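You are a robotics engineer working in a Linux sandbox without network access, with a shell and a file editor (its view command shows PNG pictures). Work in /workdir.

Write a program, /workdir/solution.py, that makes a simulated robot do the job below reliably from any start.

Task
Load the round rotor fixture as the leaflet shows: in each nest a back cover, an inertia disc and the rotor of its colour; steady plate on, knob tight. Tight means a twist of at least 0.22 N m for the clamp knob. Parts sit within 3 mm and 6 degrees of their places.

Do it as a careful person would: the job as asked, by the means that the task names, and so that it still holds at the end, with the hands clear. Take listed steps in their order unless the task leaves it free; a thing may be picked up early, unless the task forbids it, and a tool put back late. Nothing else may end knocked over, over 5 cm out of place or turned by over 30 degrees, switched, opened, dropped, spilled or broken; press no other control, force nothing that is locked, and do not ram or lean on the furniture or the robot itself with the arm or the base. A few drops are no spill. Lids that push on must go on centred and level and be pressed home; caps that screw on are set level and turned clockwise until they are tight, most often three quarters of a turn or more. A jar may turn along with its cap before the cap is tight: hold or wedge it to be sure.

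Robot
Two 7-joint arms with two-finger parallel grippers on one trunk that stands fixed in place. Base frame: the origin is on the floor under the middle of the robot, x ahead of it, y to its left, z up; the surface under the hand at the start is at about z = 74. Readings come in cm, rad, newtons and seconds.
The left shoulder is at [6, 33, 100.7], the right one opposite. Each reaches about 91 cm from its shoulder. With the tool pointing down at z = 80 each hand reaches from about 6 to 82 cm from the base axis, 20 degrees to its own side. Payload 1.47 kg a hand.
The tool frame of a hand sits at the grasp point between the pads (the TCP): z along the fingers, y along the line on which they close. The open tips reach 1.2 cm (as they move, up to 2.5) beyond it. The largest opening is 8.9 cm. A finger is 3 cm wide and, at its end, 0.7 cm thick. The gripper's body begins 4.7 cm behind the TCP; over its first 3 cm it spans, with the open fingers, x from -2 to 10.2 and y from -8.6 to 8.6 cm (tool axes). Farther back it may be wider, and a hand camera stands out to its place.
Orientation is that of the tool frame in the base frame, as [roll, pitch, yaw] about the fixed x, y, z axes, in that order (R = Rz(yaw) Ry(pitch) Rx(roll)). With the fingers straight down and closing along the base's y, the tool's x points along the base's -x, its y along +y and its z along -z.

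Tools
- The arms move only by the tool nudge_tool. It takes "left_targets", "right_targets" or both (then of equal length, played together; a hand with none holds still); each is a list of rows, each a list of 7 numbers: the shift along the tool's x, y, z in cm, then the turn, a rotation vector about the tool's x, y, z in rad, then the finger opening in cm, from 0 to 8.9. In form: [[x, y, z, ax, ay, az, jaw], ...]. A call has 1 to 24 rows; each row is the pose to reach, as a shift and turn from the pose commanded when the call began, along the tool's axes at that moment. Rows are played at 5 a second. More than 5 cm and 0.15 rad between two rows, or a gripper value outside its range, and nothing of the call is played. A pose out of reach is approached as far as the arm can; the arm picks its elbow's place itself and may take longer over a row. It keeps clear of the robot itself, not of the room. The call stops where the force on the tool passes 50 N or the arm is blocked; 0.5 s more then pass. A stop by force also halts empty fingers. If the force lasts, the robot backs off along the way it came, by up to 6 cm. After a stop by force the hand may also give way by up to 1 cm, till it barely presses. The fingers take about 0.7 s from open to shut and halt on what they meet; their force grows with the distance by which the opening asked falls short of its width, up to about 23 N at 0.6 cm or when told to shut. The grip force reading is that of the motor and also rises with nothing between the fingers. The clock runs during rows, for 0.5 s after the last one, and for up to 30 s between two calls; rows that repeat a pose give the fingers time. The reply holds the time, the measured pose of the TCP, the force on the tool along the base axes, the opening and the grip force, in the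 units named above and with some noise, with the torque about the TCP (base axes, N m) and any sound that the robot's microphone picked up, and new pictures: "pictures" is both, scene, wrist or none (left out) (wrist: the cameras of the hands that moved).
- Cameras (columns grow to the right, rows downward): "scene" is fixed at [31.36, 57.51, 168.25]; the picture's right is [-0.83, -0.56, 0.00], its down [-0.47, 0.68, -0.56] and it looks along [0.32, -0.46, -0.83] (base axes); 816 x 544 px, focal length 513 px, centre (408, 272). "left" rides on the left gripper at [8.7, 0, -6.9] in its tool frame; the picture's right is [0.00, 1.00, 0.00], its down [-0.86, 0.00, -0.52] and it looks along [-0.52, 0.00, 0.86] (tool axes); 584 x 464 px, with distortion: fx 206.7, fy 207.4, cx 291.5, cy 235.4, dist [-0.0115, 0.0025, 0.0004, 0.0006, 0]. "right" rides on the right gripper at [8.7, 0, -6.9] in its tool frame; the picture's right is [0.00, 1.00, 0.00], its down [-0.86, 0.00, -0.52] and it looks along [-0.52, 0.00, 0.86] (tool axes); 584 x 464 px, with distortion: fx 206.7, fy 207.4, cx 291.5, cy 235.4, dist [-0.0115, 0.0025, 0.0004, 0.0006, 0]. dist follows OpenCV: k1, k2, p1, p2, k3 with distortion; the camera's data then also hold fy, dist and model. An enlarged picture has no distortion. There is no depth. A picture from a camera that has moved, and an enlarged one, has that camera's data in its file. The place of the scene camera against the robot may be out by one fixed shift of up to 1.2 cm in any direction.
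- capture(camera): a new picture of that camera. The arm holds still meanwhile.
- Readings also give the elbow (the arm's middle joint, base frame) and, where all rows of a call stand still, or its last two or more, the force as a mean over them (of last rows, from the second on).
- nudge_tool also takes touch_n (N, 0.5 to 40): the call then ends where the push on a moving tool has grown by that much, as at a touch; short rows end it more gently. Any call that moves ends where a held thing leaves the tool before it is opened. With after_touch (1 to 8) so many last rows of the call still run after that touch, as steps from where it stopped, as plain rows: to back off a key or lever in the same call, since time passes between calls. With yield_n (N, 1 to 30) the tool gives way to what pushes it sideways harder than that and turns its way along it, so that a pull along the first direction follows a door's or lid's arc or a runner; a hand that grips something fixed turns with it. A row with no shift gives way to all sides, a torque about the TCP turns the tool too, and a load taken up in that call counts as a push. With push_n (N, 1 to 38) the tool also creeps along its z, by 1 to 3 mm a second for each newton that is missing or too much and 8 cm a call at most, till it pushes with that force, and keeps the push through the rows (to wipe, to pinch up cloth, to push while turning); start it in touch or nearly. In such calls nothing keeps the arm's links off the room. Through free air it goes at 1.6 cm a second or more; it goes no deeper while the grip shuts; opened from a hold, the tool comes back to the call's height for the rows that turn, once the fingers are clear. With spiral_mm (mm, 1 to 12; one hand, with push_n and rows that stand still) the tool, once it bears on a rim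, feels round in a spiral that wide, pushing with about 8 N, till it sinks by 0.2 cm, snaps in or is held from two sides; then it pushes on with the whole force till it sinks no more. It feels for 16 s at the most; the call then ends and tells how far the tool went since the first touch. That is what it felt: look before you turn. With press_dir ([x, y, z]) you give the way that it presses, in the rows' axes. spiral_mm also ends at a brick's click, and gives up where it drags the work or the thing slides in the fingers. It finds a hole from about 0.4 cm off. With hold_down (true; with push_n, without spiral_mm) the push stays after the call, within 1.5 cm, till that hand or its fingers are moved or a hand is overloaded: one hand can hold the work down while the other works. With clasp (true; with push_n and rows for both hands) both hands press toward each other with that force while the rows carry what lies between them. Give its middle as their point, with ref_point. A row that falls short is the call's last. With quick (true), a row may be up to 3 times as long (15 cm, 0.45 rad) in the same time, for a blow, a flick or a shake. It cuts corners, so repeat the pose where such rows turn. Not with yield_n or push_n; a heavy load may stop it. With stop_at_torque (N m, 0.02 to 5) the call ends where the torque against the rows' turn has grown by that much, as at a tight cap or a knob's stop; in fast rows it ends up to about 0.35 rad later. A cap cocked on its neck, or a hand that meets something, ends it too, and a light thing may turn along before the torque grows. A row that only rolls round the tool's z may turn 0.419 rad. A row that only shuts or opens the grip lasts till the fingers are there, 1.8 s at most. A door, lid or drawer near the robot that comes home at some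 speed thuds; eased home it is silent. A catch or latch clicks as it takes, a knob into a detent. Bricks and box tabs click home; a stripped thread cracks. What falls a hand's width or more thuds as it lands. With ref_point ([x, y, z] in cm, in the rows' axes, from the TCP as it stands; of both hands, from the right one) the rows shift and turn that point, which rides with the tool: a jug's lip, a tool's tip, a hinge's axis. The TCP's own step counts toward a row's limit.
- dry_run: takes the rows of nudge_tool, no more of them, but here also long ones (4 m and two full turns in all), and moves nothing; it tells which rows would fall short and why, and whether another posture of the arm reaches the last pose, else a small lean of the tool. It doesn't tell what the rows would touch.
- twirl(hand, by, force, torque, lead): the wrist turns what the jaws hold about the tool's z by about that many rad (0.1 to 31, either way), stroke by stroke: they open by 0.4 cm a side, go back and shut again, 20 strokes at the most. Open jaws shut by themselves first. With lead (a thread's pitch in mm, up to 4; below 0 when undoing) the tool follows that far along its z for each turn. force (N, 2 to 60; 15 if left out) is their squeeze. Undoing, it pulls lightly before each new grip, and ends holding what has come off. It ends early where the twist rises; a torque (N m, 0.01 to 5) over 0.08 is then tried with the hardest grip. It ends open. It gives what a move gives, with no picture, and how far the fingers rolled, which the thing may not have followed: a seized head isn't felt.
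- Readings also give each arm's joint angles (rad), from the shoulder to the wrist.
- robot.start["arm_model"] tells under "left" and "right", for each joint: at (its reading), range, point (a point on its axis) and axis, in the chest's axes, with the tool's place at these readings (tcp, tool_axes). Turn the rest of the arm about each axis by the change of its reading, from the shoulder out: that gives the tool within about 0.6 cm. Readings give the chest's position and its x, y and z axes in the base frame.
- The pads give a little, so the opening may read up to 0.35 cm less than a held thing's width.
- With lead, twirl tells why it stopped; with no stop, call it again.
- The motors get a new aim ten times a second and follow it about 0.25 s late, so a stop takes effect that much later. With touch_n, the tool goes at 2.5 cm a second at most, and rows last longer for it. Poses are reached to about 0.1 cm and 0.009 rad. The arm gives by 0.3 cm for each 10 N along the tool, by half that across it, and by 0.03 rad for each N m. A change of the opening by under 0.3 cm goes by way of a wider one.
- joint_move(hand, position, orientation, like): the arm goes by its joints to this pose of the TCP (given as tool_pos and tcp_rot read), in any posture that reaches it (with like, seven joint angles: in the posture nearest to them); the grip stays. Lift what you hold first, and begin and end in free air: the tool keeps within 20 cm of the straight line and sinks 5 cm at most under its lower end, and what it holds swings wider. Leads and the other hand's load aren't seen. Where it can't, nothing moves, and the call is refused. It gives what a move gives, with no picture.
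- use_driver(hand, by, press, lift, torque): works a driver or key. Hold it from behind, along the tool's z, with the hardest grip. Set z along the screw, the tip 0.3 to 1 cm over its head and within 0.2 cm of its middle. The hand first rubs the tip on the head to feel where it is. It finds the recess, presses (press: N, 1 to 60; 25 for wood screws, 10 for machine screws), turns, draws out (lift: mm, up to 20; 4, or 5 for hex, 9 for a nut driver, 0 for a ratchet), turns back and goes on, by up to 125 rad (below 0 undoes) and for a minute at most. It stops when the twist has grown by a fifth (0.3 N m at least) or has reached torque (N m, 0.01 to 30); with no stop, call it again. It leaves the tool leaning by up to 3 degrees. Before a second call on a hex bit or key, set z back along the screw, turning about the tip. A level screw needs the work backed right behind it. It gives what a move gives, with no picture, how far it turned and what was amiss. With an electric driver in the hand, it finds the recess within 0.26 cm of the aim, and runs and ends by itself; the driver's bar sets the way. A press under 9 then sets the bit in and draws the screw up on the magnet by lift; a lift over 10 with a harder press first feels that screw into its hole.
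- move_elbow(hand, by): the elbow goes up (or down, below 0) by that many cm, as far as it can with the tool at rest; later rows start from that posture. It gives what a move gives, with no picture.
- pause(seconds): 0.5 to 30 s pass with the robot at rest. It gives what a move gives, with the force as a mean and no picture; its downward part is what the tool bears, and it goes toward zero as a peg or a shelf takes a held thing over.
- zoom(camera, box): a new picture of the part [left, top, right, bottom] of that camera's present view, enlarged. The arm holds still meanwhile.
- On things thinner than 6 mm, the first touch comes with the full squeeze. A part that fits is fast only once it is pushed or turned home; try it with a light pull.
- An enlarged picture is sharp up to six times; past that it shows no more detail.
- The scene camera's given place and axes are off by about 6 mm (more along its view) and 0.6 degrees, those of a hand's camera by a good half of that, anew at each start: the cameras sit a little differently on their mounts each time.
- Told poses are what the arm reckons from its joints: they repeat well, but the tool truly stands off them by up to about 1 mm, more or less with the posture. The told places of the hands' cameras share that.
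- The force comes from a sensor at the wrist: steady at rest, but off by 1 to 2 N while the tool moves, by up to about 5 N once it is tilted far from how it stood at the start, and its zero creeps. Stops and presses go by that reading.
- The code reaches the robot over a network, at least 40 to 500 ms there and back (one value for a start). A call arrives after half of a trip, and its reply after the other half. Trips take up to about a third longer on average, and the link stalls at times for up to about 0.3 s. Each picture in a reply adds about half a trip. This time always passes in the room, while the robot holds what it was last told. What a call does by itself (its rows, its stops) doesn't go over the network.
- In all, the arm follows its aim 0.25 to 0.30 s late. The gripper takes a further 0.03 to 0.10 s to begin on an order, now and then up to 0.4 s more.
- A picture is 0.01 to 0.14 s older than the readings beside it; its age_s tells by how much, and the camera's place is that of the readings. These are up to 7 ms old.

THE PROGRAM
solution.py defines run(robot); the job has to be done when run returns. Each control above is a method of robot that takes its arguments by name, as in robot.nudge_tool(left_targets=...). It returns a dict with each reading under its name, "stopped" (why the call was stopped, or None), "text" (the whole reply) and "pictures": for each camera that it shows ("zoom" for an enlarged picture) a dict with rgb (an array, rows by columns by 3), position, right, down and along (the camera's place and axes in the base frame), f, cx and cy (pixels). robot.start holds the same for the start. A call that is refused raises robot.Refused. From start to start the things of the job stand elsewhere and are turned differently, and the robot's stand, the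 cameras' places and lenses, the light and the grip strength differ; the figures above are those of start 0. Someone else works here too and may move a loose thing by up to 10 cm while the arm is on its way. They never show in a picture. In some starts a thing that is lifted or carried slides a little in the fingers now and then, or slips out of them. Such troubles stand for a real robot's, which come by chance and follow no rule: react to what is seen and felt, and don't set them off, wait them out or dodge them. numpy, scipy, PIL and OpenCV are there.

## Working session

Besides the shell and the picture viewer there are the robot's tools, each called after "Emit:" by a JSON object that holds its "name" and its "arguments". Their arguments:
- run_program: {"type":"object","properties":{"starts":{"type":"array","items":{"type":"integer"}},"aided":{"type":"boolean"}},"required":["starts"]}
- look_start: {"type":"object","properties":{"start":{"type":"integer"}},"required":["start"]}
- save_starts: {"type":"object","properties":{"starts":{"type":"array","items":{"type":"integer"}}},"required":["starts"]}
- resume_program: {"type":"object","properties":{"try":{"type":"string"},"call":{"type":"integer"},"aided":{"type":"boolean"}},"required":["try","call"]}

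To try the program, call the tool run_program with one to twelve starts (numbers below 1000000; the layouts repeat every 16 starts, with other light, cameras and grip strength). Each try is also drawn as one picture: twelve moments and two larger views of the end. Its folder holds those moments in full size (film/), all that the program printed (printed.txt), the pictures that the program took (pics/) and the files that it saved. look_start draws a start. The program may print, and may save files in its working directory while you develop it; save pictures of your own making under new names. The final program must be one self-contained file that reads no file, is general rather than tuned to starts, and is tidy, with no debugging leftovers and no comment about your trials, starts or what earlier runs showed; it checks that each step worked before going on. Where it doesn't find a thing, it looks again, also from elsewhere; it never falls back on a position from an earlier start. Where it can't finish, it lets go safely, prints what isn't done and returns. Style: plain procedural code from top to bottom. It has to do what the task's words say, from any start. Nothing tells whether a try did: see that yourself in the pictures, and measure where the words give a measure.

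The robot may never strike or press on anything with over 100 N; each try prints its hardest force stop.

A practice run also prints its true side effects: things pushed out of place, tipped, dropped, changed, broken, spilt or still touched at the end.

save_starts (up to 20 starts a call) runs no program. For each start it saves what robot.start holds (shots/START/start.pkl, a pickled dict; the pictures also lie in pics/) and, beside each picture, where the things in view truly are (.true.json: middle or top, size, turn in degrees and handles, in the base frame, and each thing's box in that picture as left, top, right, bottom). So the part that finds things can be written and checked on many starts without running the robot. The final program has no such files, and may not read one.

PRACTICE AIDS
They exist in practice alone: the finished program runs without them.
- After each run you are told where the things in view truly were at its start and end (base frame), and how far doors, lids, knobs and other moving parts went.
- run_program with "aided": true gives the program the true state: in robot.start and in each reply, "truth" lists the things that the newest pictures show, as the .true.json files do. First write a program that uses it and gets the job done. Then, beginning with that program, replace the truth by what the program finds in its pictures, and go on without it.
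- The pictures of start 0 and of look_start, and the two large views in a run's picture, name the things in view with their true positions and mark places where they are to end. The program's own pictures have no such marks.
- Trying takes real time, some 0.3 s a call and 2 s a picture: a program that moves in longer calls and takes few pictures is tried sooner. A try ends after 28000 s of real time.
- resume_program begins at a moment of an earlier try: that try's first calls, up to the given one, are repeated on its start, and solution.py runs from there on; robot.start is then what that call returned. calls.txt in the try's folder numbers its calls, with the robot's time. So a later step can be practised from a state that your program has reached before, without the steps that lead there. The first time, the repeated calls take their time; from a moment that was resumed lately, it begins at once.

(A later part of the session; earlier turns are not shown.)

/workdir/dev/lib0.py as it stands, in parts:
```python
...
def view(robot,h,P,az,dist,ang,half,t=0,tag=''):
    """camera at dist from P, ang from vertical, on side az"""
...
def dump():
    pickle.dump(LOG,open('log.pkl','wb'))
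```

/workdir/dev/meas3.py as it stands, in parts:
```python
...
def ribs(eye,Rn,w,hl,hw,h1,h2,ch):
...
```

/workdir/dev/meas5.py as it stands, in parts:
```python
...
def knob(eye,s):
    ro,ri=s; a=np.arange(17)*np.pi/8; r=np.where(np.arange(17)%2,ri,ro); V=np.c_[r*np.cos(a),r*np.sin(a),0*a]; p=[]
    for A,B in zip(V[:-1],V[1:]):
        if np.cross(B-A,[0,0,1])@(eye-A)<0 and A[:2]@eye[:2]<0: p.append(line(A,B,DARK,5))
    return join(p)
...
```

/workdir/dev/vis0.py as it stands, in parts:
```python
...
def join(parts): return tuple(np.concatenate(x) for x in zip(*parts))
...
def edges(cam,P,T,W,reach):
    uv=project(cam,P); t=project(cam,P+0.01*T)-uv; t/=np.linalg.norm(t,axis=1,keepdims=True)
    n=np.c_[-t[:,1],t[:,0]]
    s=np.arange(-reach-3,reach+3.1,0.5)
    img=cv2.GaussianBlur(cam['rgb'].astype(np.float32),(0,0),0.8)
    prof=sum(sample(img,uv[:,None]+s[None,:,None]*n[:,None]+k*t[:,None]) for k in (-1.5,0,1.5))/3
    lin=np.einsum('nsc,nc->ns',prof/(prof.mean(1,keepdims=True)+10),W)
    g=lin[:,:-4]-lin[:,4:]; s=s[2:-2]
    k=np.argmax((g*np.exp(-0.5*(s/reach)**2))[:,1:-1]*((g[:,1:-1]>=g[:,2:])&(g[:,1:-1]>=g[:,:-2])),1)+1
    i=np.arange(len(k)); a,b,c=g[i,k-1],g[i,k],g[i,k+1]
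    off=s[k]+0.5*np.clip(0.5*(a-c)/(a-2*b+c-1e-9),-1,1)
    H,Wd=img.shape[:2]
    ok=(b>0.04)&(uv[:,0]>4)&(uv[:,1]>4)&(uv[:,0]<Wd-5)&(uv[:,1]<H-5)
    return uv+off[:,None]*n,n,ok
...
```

View /tmp/a.png

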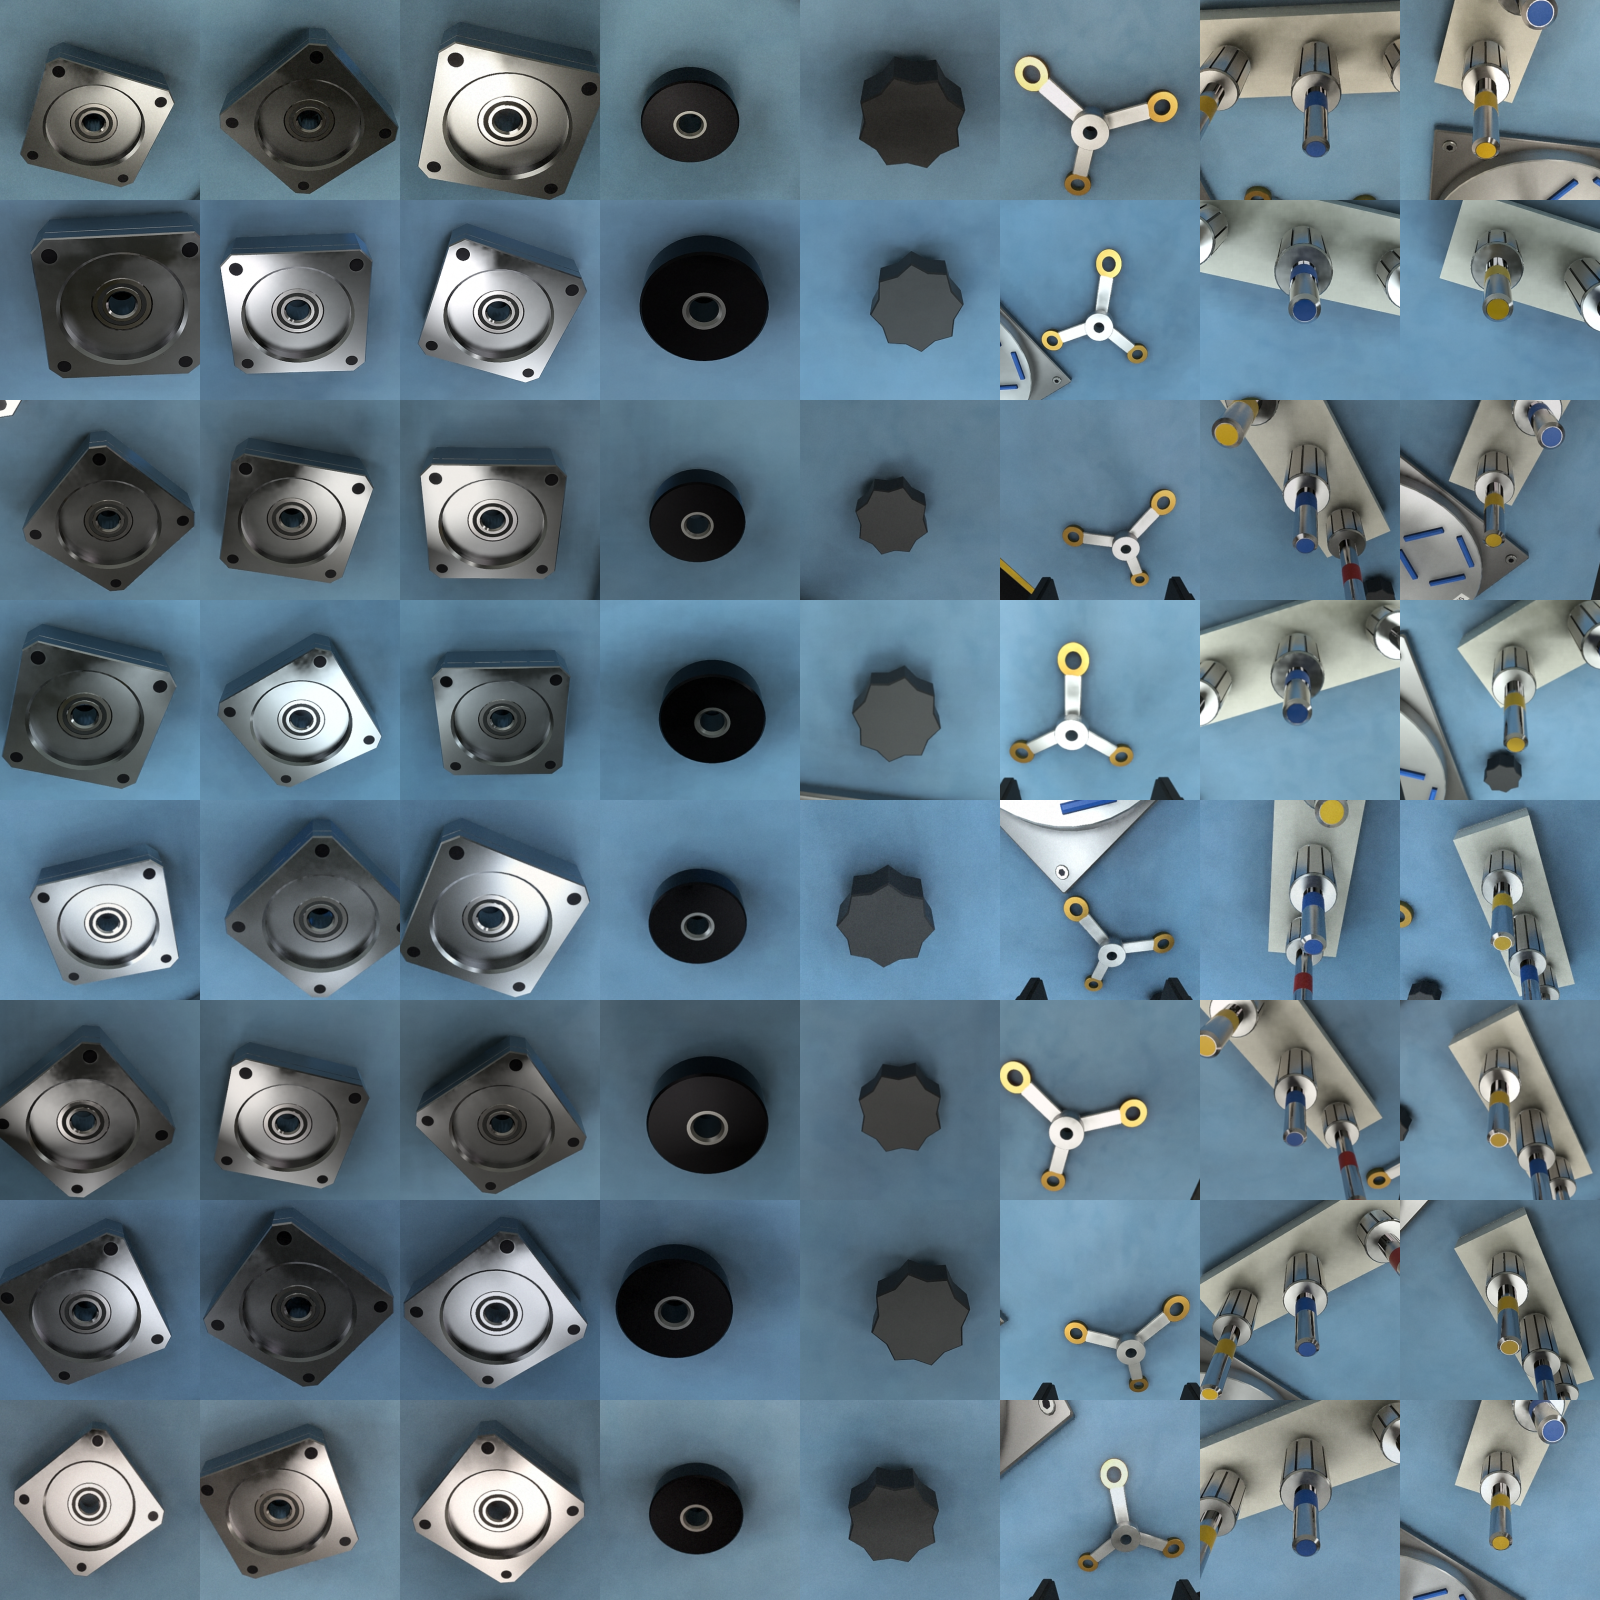

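```bash
cd /workdir; mkdir -p src; cat > src/a_head.py <<'EOF'
"""Load the round rotor fixture: covers, discs, rotors, steady plate, clamp knob.

Lengths are in cm and angles in rad. A part's frame has its origin in the middle
of its underside and z along its axis. A hand's pose is [x, y, z, roll, pitch, yaw];
its yaw is the side on which the camera stands and is never wrapped.
"""
import cv2
import numpy as np
from scipy.optimize import least_squares
from scipy.spatial.transform import Rotation

PI = np.pi
SIDE = {'left': 1, 'right': -1}
COLOURS = ('yellow', 'red', 'blue')
NEST_RADIUS = 6.6
PLATTER_HEIGHT = 2.6
CORE_TOP = {'yellow': 6.8, 'red': 5.7, 'blue': 7.8}

BRIGHT = np.array([1, 1, 1]) / 3
DARK = -BRIGHT
WARM = np.array([1.0, 0, -1])
TINT = {'yellow': np.array([0.5, 0.5, -1]), 'red': np.array([1, -0.5, -0.5]),
        'blue': np.array([-0.7, -0.3, 1])}


# Geometry

def rigid(x=0, y=0, z=0, roll=0, pitch=0, yaw=0):
    cr, cp, cy = np.cos([roll, pitch, yaw])
    sr, sp, sy = np.sin([roll, pitch, yaw])
    return np.array([[cy * cp, cy * sp * sr - sy * cr, cy * sp * cr + sy * sr, x],
                     [sy * cp, sy * sp * sr + cy * cr, sy * sp * cr - cy * sr, y],
                     [-sp, cp * sr, cp * cr, z],
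                     [0, 0, 0, 1]])


def inverse(frame):
    return np.linalg.inv(frame)


def apply(frame, points):
    return np.asarray(points) @ frame[:3, :3].T + frame[:3, 3]


def wrap(angle, period=2 * PI):
    return (angle + period / 2) % period - period / 2


def heading(frame):
    return np.arctan2(frame[1, 0], frame[0, 0])


def toward(angle):
    return np.array([np.cos(angle), np.sin(angle), 0])


def apart(a, b):
    return np.hypot(a[0] - b[0], a[1] - b[1])

EOF
cat > src/b_models.py <<'EOF'

# The edges that each thing shows to an eye at a given place in the thing's frame. An edge is
# a row: a point, its tangent, and how the colour on its left differs from that on its right.

def line(a, b, shade, count):
    a, b = np.array(a, float), np.array(b, float)
    along = (np.arange(count)[:, None] + 0.5) / count
    return np.c_[a + along * (b - a), np.tile(np.r_[(b - a) / np.linalg.norm(b - a), shade], (count, 1))]


def arc(centre, radius, shade, count, middle=0, half=PI):
    a = middle + half * (2 * (np.arange(count) + 0.5) / count - 1)
    c, s = np.cos(a), np.sin(a)
    return np.c_[centre + radius * np.c_[c, s, 0 * a], -s, c, 0 * a, np.tile(shade, (count, 1))]


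def moved(frame, edges):
    return np.c_[apply(frame, edges[:, :3]), edges[:, 3:6] @ frame[:3, :3].T, edges[:, 6:]]


def facing(eye, radius):
    """The direction of the eye from a cylinder's axis, and half of the arc that faces it."""
    return np.arctan2(eye[1], eye[0]), np.arccos(min(1, radius / (np.hypot(eye[0], eye[1]) + 1e-6)))


def flanks(eye, radius, low, high, shade, count):
    a, half = facing(eye, radius)
    if half < 0.5:
        return np.zeros((0, 9))
    left, right = radius * toward(a + half), radius * toward(a - half)
    return np.r_[line(left + [0, 0, low], left + [0, 0, high], shade, count),
                 line(right + [0, 0, high], right + [0, 0, low], shade, count)]


def fixture_edges(eye):
    edges = []
    for nest, colour in enumerate(COLOURS):
        for side in range(4):
            rib = rigid(yaw=nest * 2 * PI / 3) @ rigid(NEST_RADIUS) @ rigid(yaw=side * PI / 2) @ rigid(3.18)
            for face in (rib, rib @ rigid(yaw=PI)):
                x, _, z = apply(inverse(face), eye)
                out, up = max((0.25, 0), (0.25, 0.33), (0.09, 0.5), key=lambda p: p[0] + (0.25 - x) / z * p[1])
                edges.append(moved(face, line([out, -1.7, up], [out, 1.7, up], TINT[colour], 6)))
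    return np.concatenate(edges)


def cover_edges(eye):
    edges = [arc([0, 0, 1.3], 0.87, DARK, 12), arc([0, 0, 1.3], 0.69, BRIGHT, 12)]
    for side in range(4):
        turn = rigid(yaw=side * PI / 2)
        edges.append(moved(turn, np.r_[arc([2.25, 2.25, 1.8], 0.255, DARK, 12),
                                       line([2.81, -2.2, 1.8], [2.81, 2.2, 1.8], WARM, 10)]))
    return np.concatenate(edges)


def disc_edges(eye):
    a, half = facing(eye, 2.1)
    return np.r_[arc([0, 0, 1.4], 0.71, BRIGHT, 32), arc([0, 0, 1.4], 0.583, DARK, 12, a, 1.2),
                 arc([0, 0, 1.31], 2.1, DARK, 28, a + PI, PI - half), arc([0, 0, 0.09], 2.1, DARK, 16, a, half)]


def knob_edges(eye):
    corners = [(1.62 if k % 2 else 1.9) * toward(k * PI / 8) + [0, 0, 2.4] for k in range(17)]
    edges = []
    for a, b in zip(corners, corners[1:]):
        wall_seen = np.cross(b - a, [0, 0, 1]) @ (eye - a) > 0
        edges.append(line(a, b, BRIGHT if wall_seen else DARK + 0.7 * WARM, 4))
    return np.concatenate(edges)


def plate_edges(eye):
    edges = [arc([0, 0, 2.2], 0.63, DARK, 12)]
    for arm in range(3):
        centre = NEST_RADIUS * toward(arm * 2 * PI / 3) + [0, 0, 0.77]
        a, _ = facing(eye - centre, 1)
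        edges += [arc(centre, 1.375, TINT['yellow'], 24, arm * 2 * PI / 3, 2.4),
                  arc(centre, 0.71, -TINT['yellow'], 8, a, 1.2)]
    return np.concatenate(edges)


def rotor_edges(eye, colour):
    a, half = facing(eye, 0.6)
    tint = TINT[colour]
    return np.r_[arc([0, 0, 12.5], 0.4, tint, 20), flanks(eye, 0.6, 8.5, 9.6, tint, 4),
                 arc([0, 0, 8.4], 0.6, tint, 8, a, 0.7 * half), arc([0, 0, 9.8], 0.6, -tint, 8, a, 0.7 * half)]


def edges_of(kind, eye):
    if kind in COLOURS:
        return rotor_edges(eye, kind)
    return {'fixture': fixture_edges, 'cover': cover_edges, 'disc': disc_edges,
            'knob': knob_edges, 'plate': plate_edges}[kind](eye)

EOF
cat > src/c_vision.py <<'EOF'

# Finding things in a picture

# The turn after which a thing looks the same, and how far from its axis that shows.
SYMMETRY = {'fixture': (2 * PI, 8), 'cover': (PI / 2, 3.2), 'knob': (PI / 4, 1.9), 'plate': (2 * PI / 3, 6.6)}


def make_view(pictures, tool, mount):
    """Join enlarged pictures that were taken from one place into one view."""
    focal = pictures[0]['f']
    corners = [(np.array([[0, 0], p['rgb'].shape[1::-1]]) - [p['cx'], p['cy']]) * focal / p['f'] for p in pictures]
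    centre = -np.min(corners, axis=(0, 1))
    size = tuple(np.round(np.max(corners, axis=(0, 1)) + centre).astype(int).tolist())
    image = np.zeros((size[1], size[0], 3), np.float32)
    hidden = np.ones(image.shape[:2], np.uint8)
    for p in pictures:
        scale = focal / p['f']
        warp = np.c_[scale * np.eye(2), centre - scale * np.array([p['cx'], p['cy']])]
        covered = cv2.warpAffine(np.ones(p['rgb'].shape[:2], np.float32), warp, size) > 0.99
        image[covered] = cv2.warpAffine(p['rgb'].astype(np.float32), warp, size)[covered]
        hidden[covered] = 0
    return {'image': cv2.GaussianBlur(image, (0, 0), 0.8), 'hidden': hidden, 'focal': focal, 'centre': centre,
            'tool': tool, 'camera': tool @ mount}


def project(view, points):
    local = (points - view['camera'][:3, 3]) @ view['camera'][:3, :3]
    return view['centre'] + view['focal'] * local[..., :2] / np.maximum(local[..., 2:], 0.5)


def pixels_per_cm(view, point):
    return view['focal'] / max((point - view['camera'][:3, 3]) @ view['camera'][:3, 2], 3)


def sample(image, places, outside=0):
    grid = places.astype(np.float32).reshape(len(places), -1, 2)
    values = cv2.remap(image, grid, None, cv2.INTER_LINEAR, borderValue=(outside,) * 3)
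    return values.reshape(places.shape[:-1] + image.shape[2:])


def expected_edges(view, kind, frame):
    """A thing's edge points in the base frame, their normals in the picture and their shades."""
    edges = moved(frame, edges_of(kind, apply(inverse(frame), view['camera'][:3, 3])))
    along = project(view, edges[:, :3] + 0.01 * edges[:, 3:6]) - project(view, edges[:, :3])
    along /= np.linalg.norm(along, axis=1, keepdims=True) + 1e-9
    return edges[:, :3], np.c_[along[:, 1], -along[:, 0]], edges[:, 6:]


def scan(view, kind, rest, low, high, step, count):
    """The best places of a thing that lies in the pose `rest`, over all shifts in a box and all turns."""
    low, high = np.array(low, float), np.array(high, float)
    blur = 0.3 * step * pixels_per_cm(view, np.r_[(low + high) / 2, rest[2, 3]])
    shades = np.log(cv2.GaussianBlur(view['image'], (0, 0), blur) + 12)
    shades[view['hidden'] > 0] = np.nan
    period, radius = SYMMETRY.get(kind, (2 * PI, 0)) if rest[2, 2] ** 2 > 0.5 else (2 * PI, 4)
    yaws = np.linspace(0, period, int(period * radius / (1.2 * step)) + 1, endpoint=False)
    tiles = np.ceil((high - low) / 11).astype(int)
    size = (high - low) / tiles
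    dx, dy = np.meshgrid(*[np.arange(-s / 2, (s + step) / 2, step) for s in size])
    shifts = np.c_[dx.ravel(), dy.ravel(), np.zeros(dx.size)]
    found = []
    for tile in np.ndindex(*tiles):
        middle = low + (np.array(tile) + 0.5) * size
        for yaw in yaws:
            frame = rigid(*middle, yaw=yaw) @ rest
            points, normals, weights = expected_edges(view, kind, frame)
            offsets = 0.6 * step * pixels_per_cm(view, points.mean(0)) * normals
            alive = shifts
            for every, keep in ((len(points) // 14 | 1, 40), (1, 2)):
                places = project(view, points[::every] + alive[:, None])
                rise = sample(shades, places + offsets[::every], np.nan) - sample(shades, places - offsets[::every], np.nan)
                votes = np.nan_to_num(np.einsum('snc,nc->sn', rise, weights[::every]) / 0.2)
                scores = votes.clip(-1, 1).mean(1)
                order = np.argsort(-scores)[:keep]
                alive = alive[order]
            found += [(scores[k], rigid(*shift) @ frame) for k, shift in zip(order, alive)]
    best = []
    for score, frame in sorted(found, key=lambda f: -f[0]):
        if len(best) < count and score > 0.2 and all(apart(frame[:, 3], other[:, 3]) > 2 for other in best):
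            best.append(frame)
    return best


def nearest_edges(view, points, normals, weights, reach):
    """For each point the place of the strongest fitting edge along its normal, and whether there is one."""
    places = project(view, points)
    steps = np.arange(-reach - 2, reach + 2.1, 0.5)
    across = places[:, None] + steps[:, None] * normals[:, None]
    along = normals[:, None, ::-1] * [1.5, -1.5]
    colours = sum(sample(view['image'], across + k * along) for k in (-1, 0, 1)) / 3
    profile = np.einsum('nsc,nc->ns', colours / (colours.mean(1, keepdims=True) + 10), weights)
    rise = profile[:, 4:] - profile[:, :-4]
    steps = steps[2:-2]
    peak = (rise[:, 1:-1] >= rise[:, 2:]) & (rise[:, 1:-1] >= rise[:, :-2])
    best = np.argmax((rise * np.exp(-0.5 * (steps / reach) ** 2))[:, 1:-1] * peak, axis=1)
    rows = np.arange(len(best))
    a, b, c = (rise[rows, best + k] for k in range(3))
    shift = steps[best + 1] + 0.5 * np.clip(0.5 * (a - c) / np.minimum(a - 2 * b + c, -1e-6), -1, 1)
    in_sight = sample(view['hidden'], places[:, None], 1)[:, 0] == 0
    return places + shift[:, None] * normals, in_sight & peak[rows, best] & (b > 0.05), in_sight


def fit(view, kind, guess, slack, doubt):
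    """Fit a thing's edges to a view, from a guess that is good to `doubt` cm.

    `slack` tells how far it may shift and turn in its own axes. The result holds its frame and
    the share of the edges in sight that were found where they belong.
    """
    slack = np.array(slack, float)
    middle = expected_edges(view, kind, guess)[0].mean(0)
    pivot = rigid(z=apply(inverse(guess), middle)[2])
    scale = pixels_per_cm(view, middle)
    change = np.zeros(6)

    def frame_for(values):
        return guess @ pivot @ rigid(*values) @ inverse(pivot)

    for reach in np.geomspace(max(doubt * scale, 2.5), 2, 5):
        frame = frame_for(change)
        points, normals, weights = expected_edges(view, kind, frame)
        seen, good, in_sight = nearest_edges(view, points, normals, weights, reach)
        own, seen, normals = apply(inverse(frame), points[good]), seen[good], normals[good]

        def misses(values):
            return ((project(view, apply(frame_for(values), own)) - seen) * normals).sum(1)

        for _ in range(3):
            miss = misses(change)
            slope = np.stack([misses(change + 1e-5 * e) - miss for e in np.eye(6)], axis=1) / 1e-5
            trust = 1 / (1 + (4 * miss / reach) ** 2)
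            change = change - np.linalg.solve(slope.T @ (slope * trust[:, None]) + np.diag(slack ** -2),
                                              slope.T @ (trust * miss) + change / slack ** 2)
    close = abs(misses(change)) < max(0.8, 0.035 * scale)
    return {'kind': kind, 'frame': frame_for(change), 'quality': close.sum() / max(in_sight.sum(), 0.6 * len(points)),
            'points': own[close], 'seen': seen[close], 'normals': normals[close]}


def solve_mount(sightings, mount, fixture):
    """The camera's true place on its hand, and the fixture's frame, from views of the ribs."""
    def frames(values):
        return mount @ rigid(*values[:6]), fixture @ rigid(*values[6:9], yaw=values[9])

    def misses(values):
        camera, frame = frames(values)
        rows = [((project(dict(view, camera=view['tool'] @ camera), apply(frame, match['points'])) - match['seen'])
                 * match['normals']).sum(1) for view, match in sightings]
        return np.concatenate(rows + [values * [4, 4, 4, 200, 200, 200, 0, 0, 10, 0]])

    solution = least_squares(misses, np.zeros(10), x_scale=[1, 1, 1, 0.03, 0.03, 0.03, 1, 1, 1, 0.1])
    return *frames(solution.x), np.median(abs(solution.fun))

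EOF
cat > dev/t_common.py <<'EOF'
import pickle, glob, time, sys
exec(open('/workdir/src/a_head.py').read()+open('/workdir/src/b_models.py').read()+open('/workdir/src/c_vision.py').read())
np.set_printoptions(precision=3,suppress=True,linewidth=170)
M0=np.array([[0,-.856,-.517,8.67],[1,0,0,0],[0,-.517,.856,-6.92],[0,0,0,1.]]); U,_,V=np.linalg.svd(M0[:3,:3]); M0[:3,:3]=U@V
FLAT=[1,1,1e-3,1e-4,1e-4,.3]
def draw(view,kind,frame,im=None,col=(0,255,0)):
    if im is None: im=(255*(view['image']/255).clip(0,1)**.75).astype(np.uint8).copy()
    for u in project(view,expected_edges(view,kind,frame)[0]):
        if abs(u).max()<1e4: cv2.circle(im,tuple(np.round(u).astype(int).tolist()),1,col,-1)
    return im
def sheet(ims,cols,size=None,out='/tmp/a.png'):
    size=size or ims[0].shape[1::-1]
    ims=[cv2.resize(i,size,interpolation=cv2.INTER_AREA) for i in ims]; ims+=[ims[0]*0]*(-len(ims)%cols)
    cv2.imwrite(out,np.vstack([np.hstack(ims[i:i+cols]) for i in range(0,len(ims),cols)])[...,::-1])
FILES=sorted(glob.glob('/workdir/runs/01[12]_*/log.pkl'))
EOF
cat > dev/t_cal.py <<'EOF'
exec(open('/workdir/dev/t_common.py').read())
CAL={}
for f in FILES:
    D=pickle.load(open(f,'rb')); t0=time.time()
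    e=D['log'][0]; v=make_view(e['pics'],rigid(*e['q']),M0)
    c=scan(v,'fixture',rigid(z=76.6),[45,-20],[75,20],0.6,2); t1=time.time()-t0
    m=fit(v,'fixture',c[0],FLAT,0.5); F=m['frame']
    print(f[14:-8],'scan %.1fs'%t1,F[:3,3],round(heading(F),3),'q %.2f'%m['quality'],len(c))
    for h in SIDE:
        S=[]
        for e in D['log']:
            if e['tag']=='fix' and e['h']==h:
                v=make_view(e['pics'],rigid(*e['q']),M0)
                g=scan(v,'fixture',rigid(z=76.6),F[:2,3]-2,F[:2,3]+2,0.5,1)[0]
                S.append((v,fit(v,'fixture',g,[1,1,1,.03,.03,.1],0.4)))
        M,Fh,r=solve_mount(S,M0,F); CAL[f,h]=M,Fh
        d=inverse(M0)@M
        print('   ',h,np.array([m['quality'] for v,m in S]).round(2),Fh[:3,3],round(heading(Fh),4),'mount',M[:3,3],Rotation.from_matrix(d[:3,:3]).as_rotvec(),'r %.2f'%r)
pickle.dump(CAL,open('/tmp/cal.pkl','wb'))
EOF
time python3 dev/t_cal.py
```

```text
011_start0 scan 3.8s [58.477  0.371 76.6  ] -0.003 q 0.96 2
    left [0.88 1.   1.   0.88 0.89] [58.498  0.449 76.612] -0.0106 mount [ 8.502 -0.058 -6.443] [-0.    -0.003  0.008] r 0.29
    right [0.92 1.   1.   0.92 0.92] [58.489  0.546 76.663] 0.0119 mount [ 8.587 -0.299 -7.345] [-0.001  0.003 -0.007] r 0.25
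011_start1 scan 2.7s [58.449 -4.06  76.6  ] 0.002 q 0.66 2
    left [0.92 1.   1.   0.89 0.87] [58.468 -4.459 76.628] 0.0079 mount [ 9.063 -0.144 -7.671] [-0.001  0.003 -0.005] r 0.23
    right [0.96 1.   1.   0.94 0.95] [58.46  -4.53  76.605] -0.0066 mount [ 9.085 -0.009 -7.266] [ 0.002 -0.     0.009] r 0.20
012_start18 scan 2.8s [63.374 -4.311 76.6  ] 0.009 q 0.83 2
    left [0.89 1.   1.   0.97 0.98] [63.494 -4.577 76.713] -0.0052 mount [ 9.046  0.236 -7.37 ] [-0.002 -0.005  0.011] r 0.26
    right [0.99 1.   1.   0.92 0.96] [63.58  -4.509 76.632] -0.0097 mount [ 8.437  0.048 -6.447] [-0.001 -0.004  0.01 ] r 0.18
012_start22 scan 3.1s [63.715 -4.212 76.6  ] -0.006 q 1.00 2
    left [0.9  1.   1.   0.99 0.98] [63.515 -4.459 76.58 ] -0.0002 mount [ 8.341 -0.334 -7.087] [ 0.    -0.    -0.005] r 0.24
    right [0.98 1.   1.   0.92 0.96] [63.511 -4.419 76.55 ] 0.0019 mount [ 8.485 -0.148 -6.96 ] [-0.003 -0.003 -0.002] r 0.27
012_start23 scan 2.9s [63.527 -9.529 76.6  ] 0.001 q 1.00 2
    left [0.9  0.97 0.99 1.   0.99] [63.55  -9.446 76.648] 0.0018 mount [ 8.658 -0.056 -6.97 ] [0.001 0.001 0.001] r 0.32
    right [0.99 1.   1.   0.99 0.99] [63.492 -9.472 76.63 ] 0.0054 mount [ 9.02   0.218 -7.583] [ 0.     0.011 -0.002] r 0.12
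012_start24 scan 4.0s [63.315 -3.557 76.6  ] 0.008 q 0.72 2
    left [0.9  1.   1.   0.97 0.97] [63.462 -4.333 76.672] 0.001 mount [ 8.824 -0.091 -7.081] [-0.009  0.002  0.006] r 0.34
    right [0.93 1.   1.   0.93 0.96] [63.374 -4.418 76.624] 0.0026 mount [ 9.156 -0.128 -7.664] [-0.001  0.     0.003] r 0.26
012_start26 scan 2.6s [58.71  10.487 76.6  ] 0.005 q 1.00 2
    left [0.91 1.   1.   0.93 0.92] [58.524 10.5   76.644] 0.0053 mount [ 8.81  -0.313 -6.987] [-0.002  0.005 -0.   ] r 0.21
    right [0.97 1.   1.   0.92 0.89] [58.514 10.574 76.657] 0.0006 mount [ 8.619 -0.014 -6.857] [ 0.002  0.005 -0.001] r 0.15
012_start27 scan 2.7s [58.216  0.572 76.6  ] 0.005 q 0.95 2
    left [0.88 1.   1.   0.88 0.9 ] [58.523  0.555 76.655] 0.0072 mount [ 9.024  0.086 -7.042] [-0.004  0.005 -0.002] r 0.19
    right [0.96 1.   1.   0.93 0.92] [58.511  0.509 76.606] -0.0022 mount [ 8.516  0.275 -7.063] [0.003 0.002 0.001] r 0.25
012_start29 scan 3.1s [57.966  6.11  76.6  ] -0.004 q 0.71 2
    left [0.88 1.   1.   0.89 0.89] [58.468  5.377 76.718] 0.0002 mount [ 7.767  0.491 -6.107] [-0.006  0.003 -0.001] r 0.17
    right [0.95 1.   1.   0.88 0.88] [58.46   5.519 76.688] 0.0057 mount [ 8.574 -0.387 -6.509] [ 0.002  0.    -0.005] r 0.15
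012_start30 scan 2.6s [58.017  1.234 76.6  ] -0.0 q 0.74 2
    left [0.92 1.   1.   0.87 0.88] [58.479  0.545 76.693] -0.0055 mount [ 8.563  0.586 -7.5  ] [-0.004 -0.007  0.004] r 0.27
    right [0.95 1.   1.   0.94 0.92] [58.498  0.505 76.646] -0.0025 mount [ 8.823 -0.039 -7.102] [-0.001 -0.006  0.   ] r 0.17
real	1m0.122s
user	1m0.409s
sys	0m0.584s
```

```bash
cd /workdir; cat > dev/t_step.py <<'EOF'
exec(open('/workdir/dev/t_common.py').read())
CAL=pickle.load(open('/tmp/cal.pkl','rb'))
for f in FILES:
    D=pickle.load(open(f,'rb')); E=[e for e in D['log'] if e['tag']=='step']
    out=[]
    for e in E:
        t=e['truth']; kind='cover' if 'cover' in t['name'] else 'disc'; M=CAL[f,e['h']][0]; row=[]
        p=e['pics'][0]; Tc=np.eye(4); Tc[:3,:3]=np.array([p['right'],p['down'],p['along']]).T; Tc[:3,3]=p['position']
        for tool in (rigid(*e['aim']),rigid(*e['q']),Tc@inverse(M0)):
            v=make_view(e['pics'],tool,M)
            m=fit(v,kind,rigid(*t['centre'][:2],74,yaw=np.radians(t['yaw'])),FLAT,0.4); row+=list(m['frame'][:2,3]-t['centre'][:2])
        out.append(row)
    if E: out=np.array(out); print(f,kind); print(out); print('std',out.std(0))
EOF
python3 dev/t_step.py
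```

```text
/workdir/runs/011_start0/log.pkl cover
[[-0.101  0.032  0.061 -0.089 -0.057 -0.054]
 [-0.062  0.033  0.06  -0.088 -0.059 -0.051]
 [-0.021  0.034  0.061 -0.087 -0.059 -0.052]
 [ 0.02   0.032  0.061 -0.09  -0.056 -0.051]
 [-0.08   0.039  0.067 -0.064 -0.055 -0.06 ]
 [-0.04   0.038  0.068 -0.066 -0.054 -0.06 ]
 [-0.041  0.076  0.067 -0.067 -0.054 -0.062]
 [-0.065 -0.02   0.06  -0.118 -0.061 -0.066]
 [-0.066  0.018  0.06  -0.119 -0.061 -0.066]
 [-0.066  0.06   0.061 -0.118 -0.061 -0.066]
 [-0.011  0.013  0.073 -0.089 -0.071 -0.062]
 [-0.01   0.053  0.073 -0.089 -0.071 -0.063]]
std [0.033 0.023 0.005 0.019 0.006 0.006]
/workdir/runs/012_start27/log.pkl cover
[[ 0.058 -0.04   0.046  0.005  0.118 -0.072]
 [ 0.098 -0.039  0.046  0.007  0.118 -0.071]
 [ 0.139 -0.039  0.047  0.007  0.118 -0.071]
 [ 0.08  -0.035  0.036  0.038  0.141 -0.09 ]
 [ 0.12  -0.035  0.036  0.038  0.138 -0.081]
 [ 0.059 -0.03   0.025  0.012  0.126 -0.079]
 [ 0.058 -0.088  0.054  0.025  0.118 -0.073]
 [ 0.059 -0.048  0.054  0.025  0.117 -0.073]
 [ 0.059 -0.009  0.054  0.024  0.118 -0.073]
 [ 0.055 -0.067  0.04   0.006  0.134 -0.087]
 [ 0.055 -0.027  0.04   0.006  0.134 -0.087]
 [ 0.111 -0.035  0.033 -0.004  0.125 -0.08 ]]
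std [0.029 0.019 0.009 0.013 0.009 0.007]
```

```bash
cd /workdir; python3 - <<'EOF'
exec(open('/workdir/dev/t_common.py').read())
for f in FILES[:5]:
    D=pickle.load(open(f,'rb'))
    for h in SIDE:
        E=[e for e in D['log'] if e['h']==h and e['pics']]
        As=[np.array([e['pics'][0][k] for k in ('right','down','along')]).T for e in E]
        Ms=Rotation.from_matrix([rigid(*e['q'])[:3,:3].T@A for e,A in zip(E,As)]); Mm=Ms.mean()
        dr=(Ms*Mm.inv()).as_rotvec()
        A=np.vstack([np.c_[A_@Mm.as_matrix().T,np.eye(3)] for A_ in As]); b=np.concatenate([e['pics'][0]['position']-e['q'][:3] for e in E])
        x=np.linalg.lstsq(A,b,rcond=None)[0]; r=(b-A@x).reshape(-1,3)
        print(f[14:-8],h,x,'pos res',r.std(0),'rot res',dr.std(0)*1000, Mm.as_matrix()[:,2].round(4), (Mm*Rotation.from_matrix(M0[:3,:3]).inv()).as_rotvec()*1000)
EOF
```

```text
011_start0 left [ 8.655 -0.009 -6.92  -0.134  0.009 -0.014] pos res [0.01  0.017 0.019] rot res [1.062 1.082 0.431] [-0.516  0.001  0.857] [-0.57   1.149 -0.253]
011_start0 right [ 8.67  -0.003 -6.905 -0.095  0.01   0.143] pos res [0.014 0.009 0.016] rot res [1.205 0.863 0.636] [-0.517 -0.     0.856] [ 0.289  0.006 -0.432]
011_start1 left [ 8.628  0.005 -6.888 -0.087 -0.067 -0.046] pos res [0.013 0.014 0.021] rot res [0.986 0.919 0.619] [-0.517 -0.     0.856] [0.111 0.025 0.608]
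011_start1 right [ 8.653  0.001 -6.951 -0.051 -0.035  0.075] pos res [0.022 0.015 0.017] rot res [0.991 1.121 0.532] [-0.517 -0.     0.856] [0.047 0.223 0.773]
012_start18 left [ 8.67   0.001 -6.886  0.053  0.086  0.031] pos res [0.014 0.018 0.014] rot res [0.48  0.635 0.543] [-0.517 -0.     0.856] [-0.302 -0.564  1.196]
012_start18 right [ 8.67   0.001 -6.956  0.045  0.053  0.056] pos res [0.015 0.014 0.015] rot res [0.721 0.705 0.466] [-0.517 -0.001  0.856] [-0.01  -0.095  1.384]
012_start22 left [ 8.941 -0.002 -6.738 -0.023 -0.15  -0.003] pos res [0.016 0.015 0.016] rot res [1.229 1.173 0.576] [-0.517  0.     0.856] [-0.147  0.358 -0.443]
012_start22 right [ 8.667 -0.005 -6.929 -0.009 -0.098  0.116] pos res [0.015 0.011 0.025] rot res [1.323 1.139 0.654] [-0.517  0.001  0.856] [-0.451  0.247 -0.717]
012_start23 left [ 8.67   0.002 -6.916  0.107 -0.031 -0.011] pos res [0.013 0.011 0.013] rot res [0.978 0.775 0.764] [-0.517 -0.     0.856] [ 0.18  -0.628  0.305]
012_start23 right [ 8.664  0.002 -6.903  0.08  -0.025  0.115] pos res [0.017 0.011 0.021] rot res [0.873 0.818 0.492] [-0.517 -0.001  0.856] [ 0.401 -0.365  0.51 ]
```

```bash
cd /workdir; cat > dev/t_survey.py <<'EOF'
exec(open('/workdir/dev/t_common.py').read())
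CAL=pickle.load(open('/tmp/cal.pkl','rb'))
def kind_of(t):
    for k in ('cover','disc','knob','plate')+COLOURS:
        if k in t['name'] and 'tooth' not in t['name']: return k
ims=[]
for f in FILES[int(sys.argv[1])::2]:
    D=pickle.load(open(f,'rb')); T=[(kind_of(t),t) for t in D['truth'] if kind_of(t)]
    for e in D['log'][:2]:
        h=e['h']; v=make_view(e['pics'],rigid(*e['q']),CAL[f,h][0]); ys=sorted([-14*SIDE[h],58*SIDE[h]]); t0=time.time(); im=None; txt=''
        for kind in ('cover','disc','knob','plate')+COLOURS:
            rest=rigid(z=74.6 if kind in COLOURS else 74); good=[]; bad=[]
            for g in scan(v,kind,rest,[28,ys[0]],[84,ys[1]],0.5,8):
                g2=scan(v,kind,rest,g[:2,3]-.7,g[:2,3]+.7,0.2,1)
                if not g2: continue
                m=fit(v,kind,g2[0],FLAT,0.25); p=m['frame'][:2,3]
                d=min(apart(p,t['centre']) for k,t in T if k==kind)
                (good if d<(2.1 if kind=='plate' else .5) else bad).append(round(m['quality'],2))
                if m['quality']>.5: im=draw(v,kind,m['frame'],im)
            n=sum(k==kind and ys[0]+3<t['centre'][1]<ys[1] for k,t in T)
            txt+=' %s %s%s|%s'%(kind,'MISS ' if len(good)<n else '',' '.join(map(str,good)),max(bad,default=0))
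        print(f[18:-8],h[0],'%.0fs'%(time.time()-t0),txt); ims.append(im)
sheet(ims[:6],3,(600,470),'/tmp/a%s.png'%sys.argv[1])
EOF
export OMP_NUM_THREADS=1; (python3 dev/t_survey.py 0 > /tmp/o0 & python3 dev/t_survey.py 1 > /tmp/o1; wait); cat /tmp/o0 /tmp/o1
```

```text
start0 l 5s  cover 0.95 1.0 0.99|0.27 disc MISS 0.85 0.99|0.8 knob |0.41 plate |0.23 yellow |0.43 red |0.41 blue |0.45
start0 r 4s  cover |0.24 disc MISS |0.82 knob MISS |0.75 plate 0.67|0.39 yellow 0.77|0.57 red 0.7|0.73 blue 0.86|0.32
start18 l 4s  cover 1.0 0.99 0.96|0.28 disc 0.86 0.9 0.98|0.3 knob |0.39 plate |0.21 yellow |0.41 red |0.45 blue |0.45
start18 r 5s  cover |0.23 disc MISS |0.77 knob 0.83|0.33 plate 0.62|0.37 yellow 0.91|0.64 red 0.75|0.84 blue 0.86|0.34
start23 l 5s  cover 0.92 0.99 0.9|0.29 disc 0.85 0.85 1.0|0.31 knob |0.34 plate |0.23 yellow |0.43 red |0.36 blue |0.5
start23 r 5s  cover 0.54 0.73|0.28 disc 0.72|0.42 knob 0.52|0.33 plate 0.71|0.4 yellow 0.8|0.55 red 0.77|0.73 blue 0.89|0.34
start26 l 4s  cover 0.94 0.83 0.93|0.22 disc 0.97 0.84 1.0|0.23 knob |0.34 plate 0.76 0.31|0.43 yellow |0.45 red |0.25 blue |0.45
start26 r 4s  cover |0.23 disc |0.27 knob 0.73|0.39 plate 0.78|0.44 yellow 0.95|0.77 red 0.89|0.91 blue 0.93|0.48
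start29 l 4s  cover MISS 1.0 1.0|0.28 disc 0.97 0.95 1.0|0.18 knob |0.41 plate |0.38 yellow |0.32 red |0.36 blue |0.5
start29 r 5s  cover |0.24 disc |0.23 knob 0.67|0.34 plate 0.77 0.16|0.42 yellow 0.91|0.77 red 0.91|0.86 blue 0.93|0.36
start1 l 5s  cover 0.94 0.68 0.76|0.21 disc 0.6 0.82 0.73|0.25 knob |0.38 plate |0.23 yellow |0.52 red |0.52 blue |0.45
start1 r 5s  cover 0.55|0.22 disc 0.74|0.33 knob 0.77|0.38 plate 0.64|0.34 yellow 0.91|0.57 red 0.61|0.7 blue 0.86|0.39
start22 l 5s  cover 1.0 1.0 1.0|0.27 disc 0.85 1.0 0.95|0.24 knob |0.39 plate |0.21 yellow |0.34 red |0.39 blue |0.45
start22 r 5s  cover 0.71|0.25 disc 0.77|0.25 knob 0.53|0.34 plate 0.75|0.44 yellow 0.95|0.82 red 0.89|0.95 blue 0.93|0.32
start24 l 5s  cover 0.94 0.97 0.98|0.29 disc 0.97 0.86 0.84|0.31 knob |0.36 plate |0.22 yellow |0.39 red |0.34 blue |0.59
start24 r 5s  cover 0.69 0.69|0.27 disc 0.67|0.25 knob 0.81|0.38 plate 0.54|0.35 yellow 0.86|0.84 red 0.91|0.82 blue 0.91|0.32
start27 l 4s  cover 0.95 1.0 0.97|0.22 disc 0.97 0.85 0.99|0.27 knob |0.38 plate |0.22 yellow |0.48 red |0.48 blue |0.57
start27 r 4s  cover |0.25 disc |0.25 knob 0.72|0.41 plate 0.81 0.21|0.45 yellow 0.91|0.5 red 0.68|0.82 blue 0.75|0.27
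start30 l 4s  cover 0.97 0.88 0.62|0.24 disc 0.85 0.99 0.16|0.27 knob |0.38 plate 0.71|0.39 yellow |0.34 red |0.39 blue |0.45
start30 r 5s  cover |0.28 disc 0.86|0.28 knob 0.5|0.41 plate 0.77|0.42 yellow 0.64|0.64 red 0.8|0.59 blue 0.86|0.34
```

```bash
cd /workdir; python3 - <<'EOF'
exec(open('/workdir/dev/t_common.py').read())
import json
L=pickle.load(open('runs/004_start0/log.pkl','rb'))+pickle.load(open('runs/008_start0/log.pkl','rb'))
print([(i,e['tag']) for i,e in enumerate(L) if i>23])
g=lambda im:(255*(im/255.)**.6).astype(np.uint8)
ims=[g(L[i]['pic']['rgb']) for i in (28,29,30,34)]+[g(e['pic']['rgb']) for e in L[-5:]]
sheet(ims,3,(584,462))
EOF
```

```text
[(24, 'plate'), (25, 'plate'), (26, 'plate'), (27, 'plate'), (28, 'plate'), (29, 'plate'), (30, 'rotor'), (31, 'rotor'), (32, 'rotor'), (33, 'rotor'), (34, 'knob'), (35, 'knob'), (36, 'plate_grip'), (37, 'plate_over'), (38, 'plate_over'), (39, 'plate_in'), (40, 'plate_set'), (41, 'knob_pre'), (42, 'knob_grip'), (43, 'knob_over'), (44, 'knob_on'), (45, 'knob_tw'), (46, 'knob_tw'), (47, 'knob_tw'), (48, 'knob_tw')]
```

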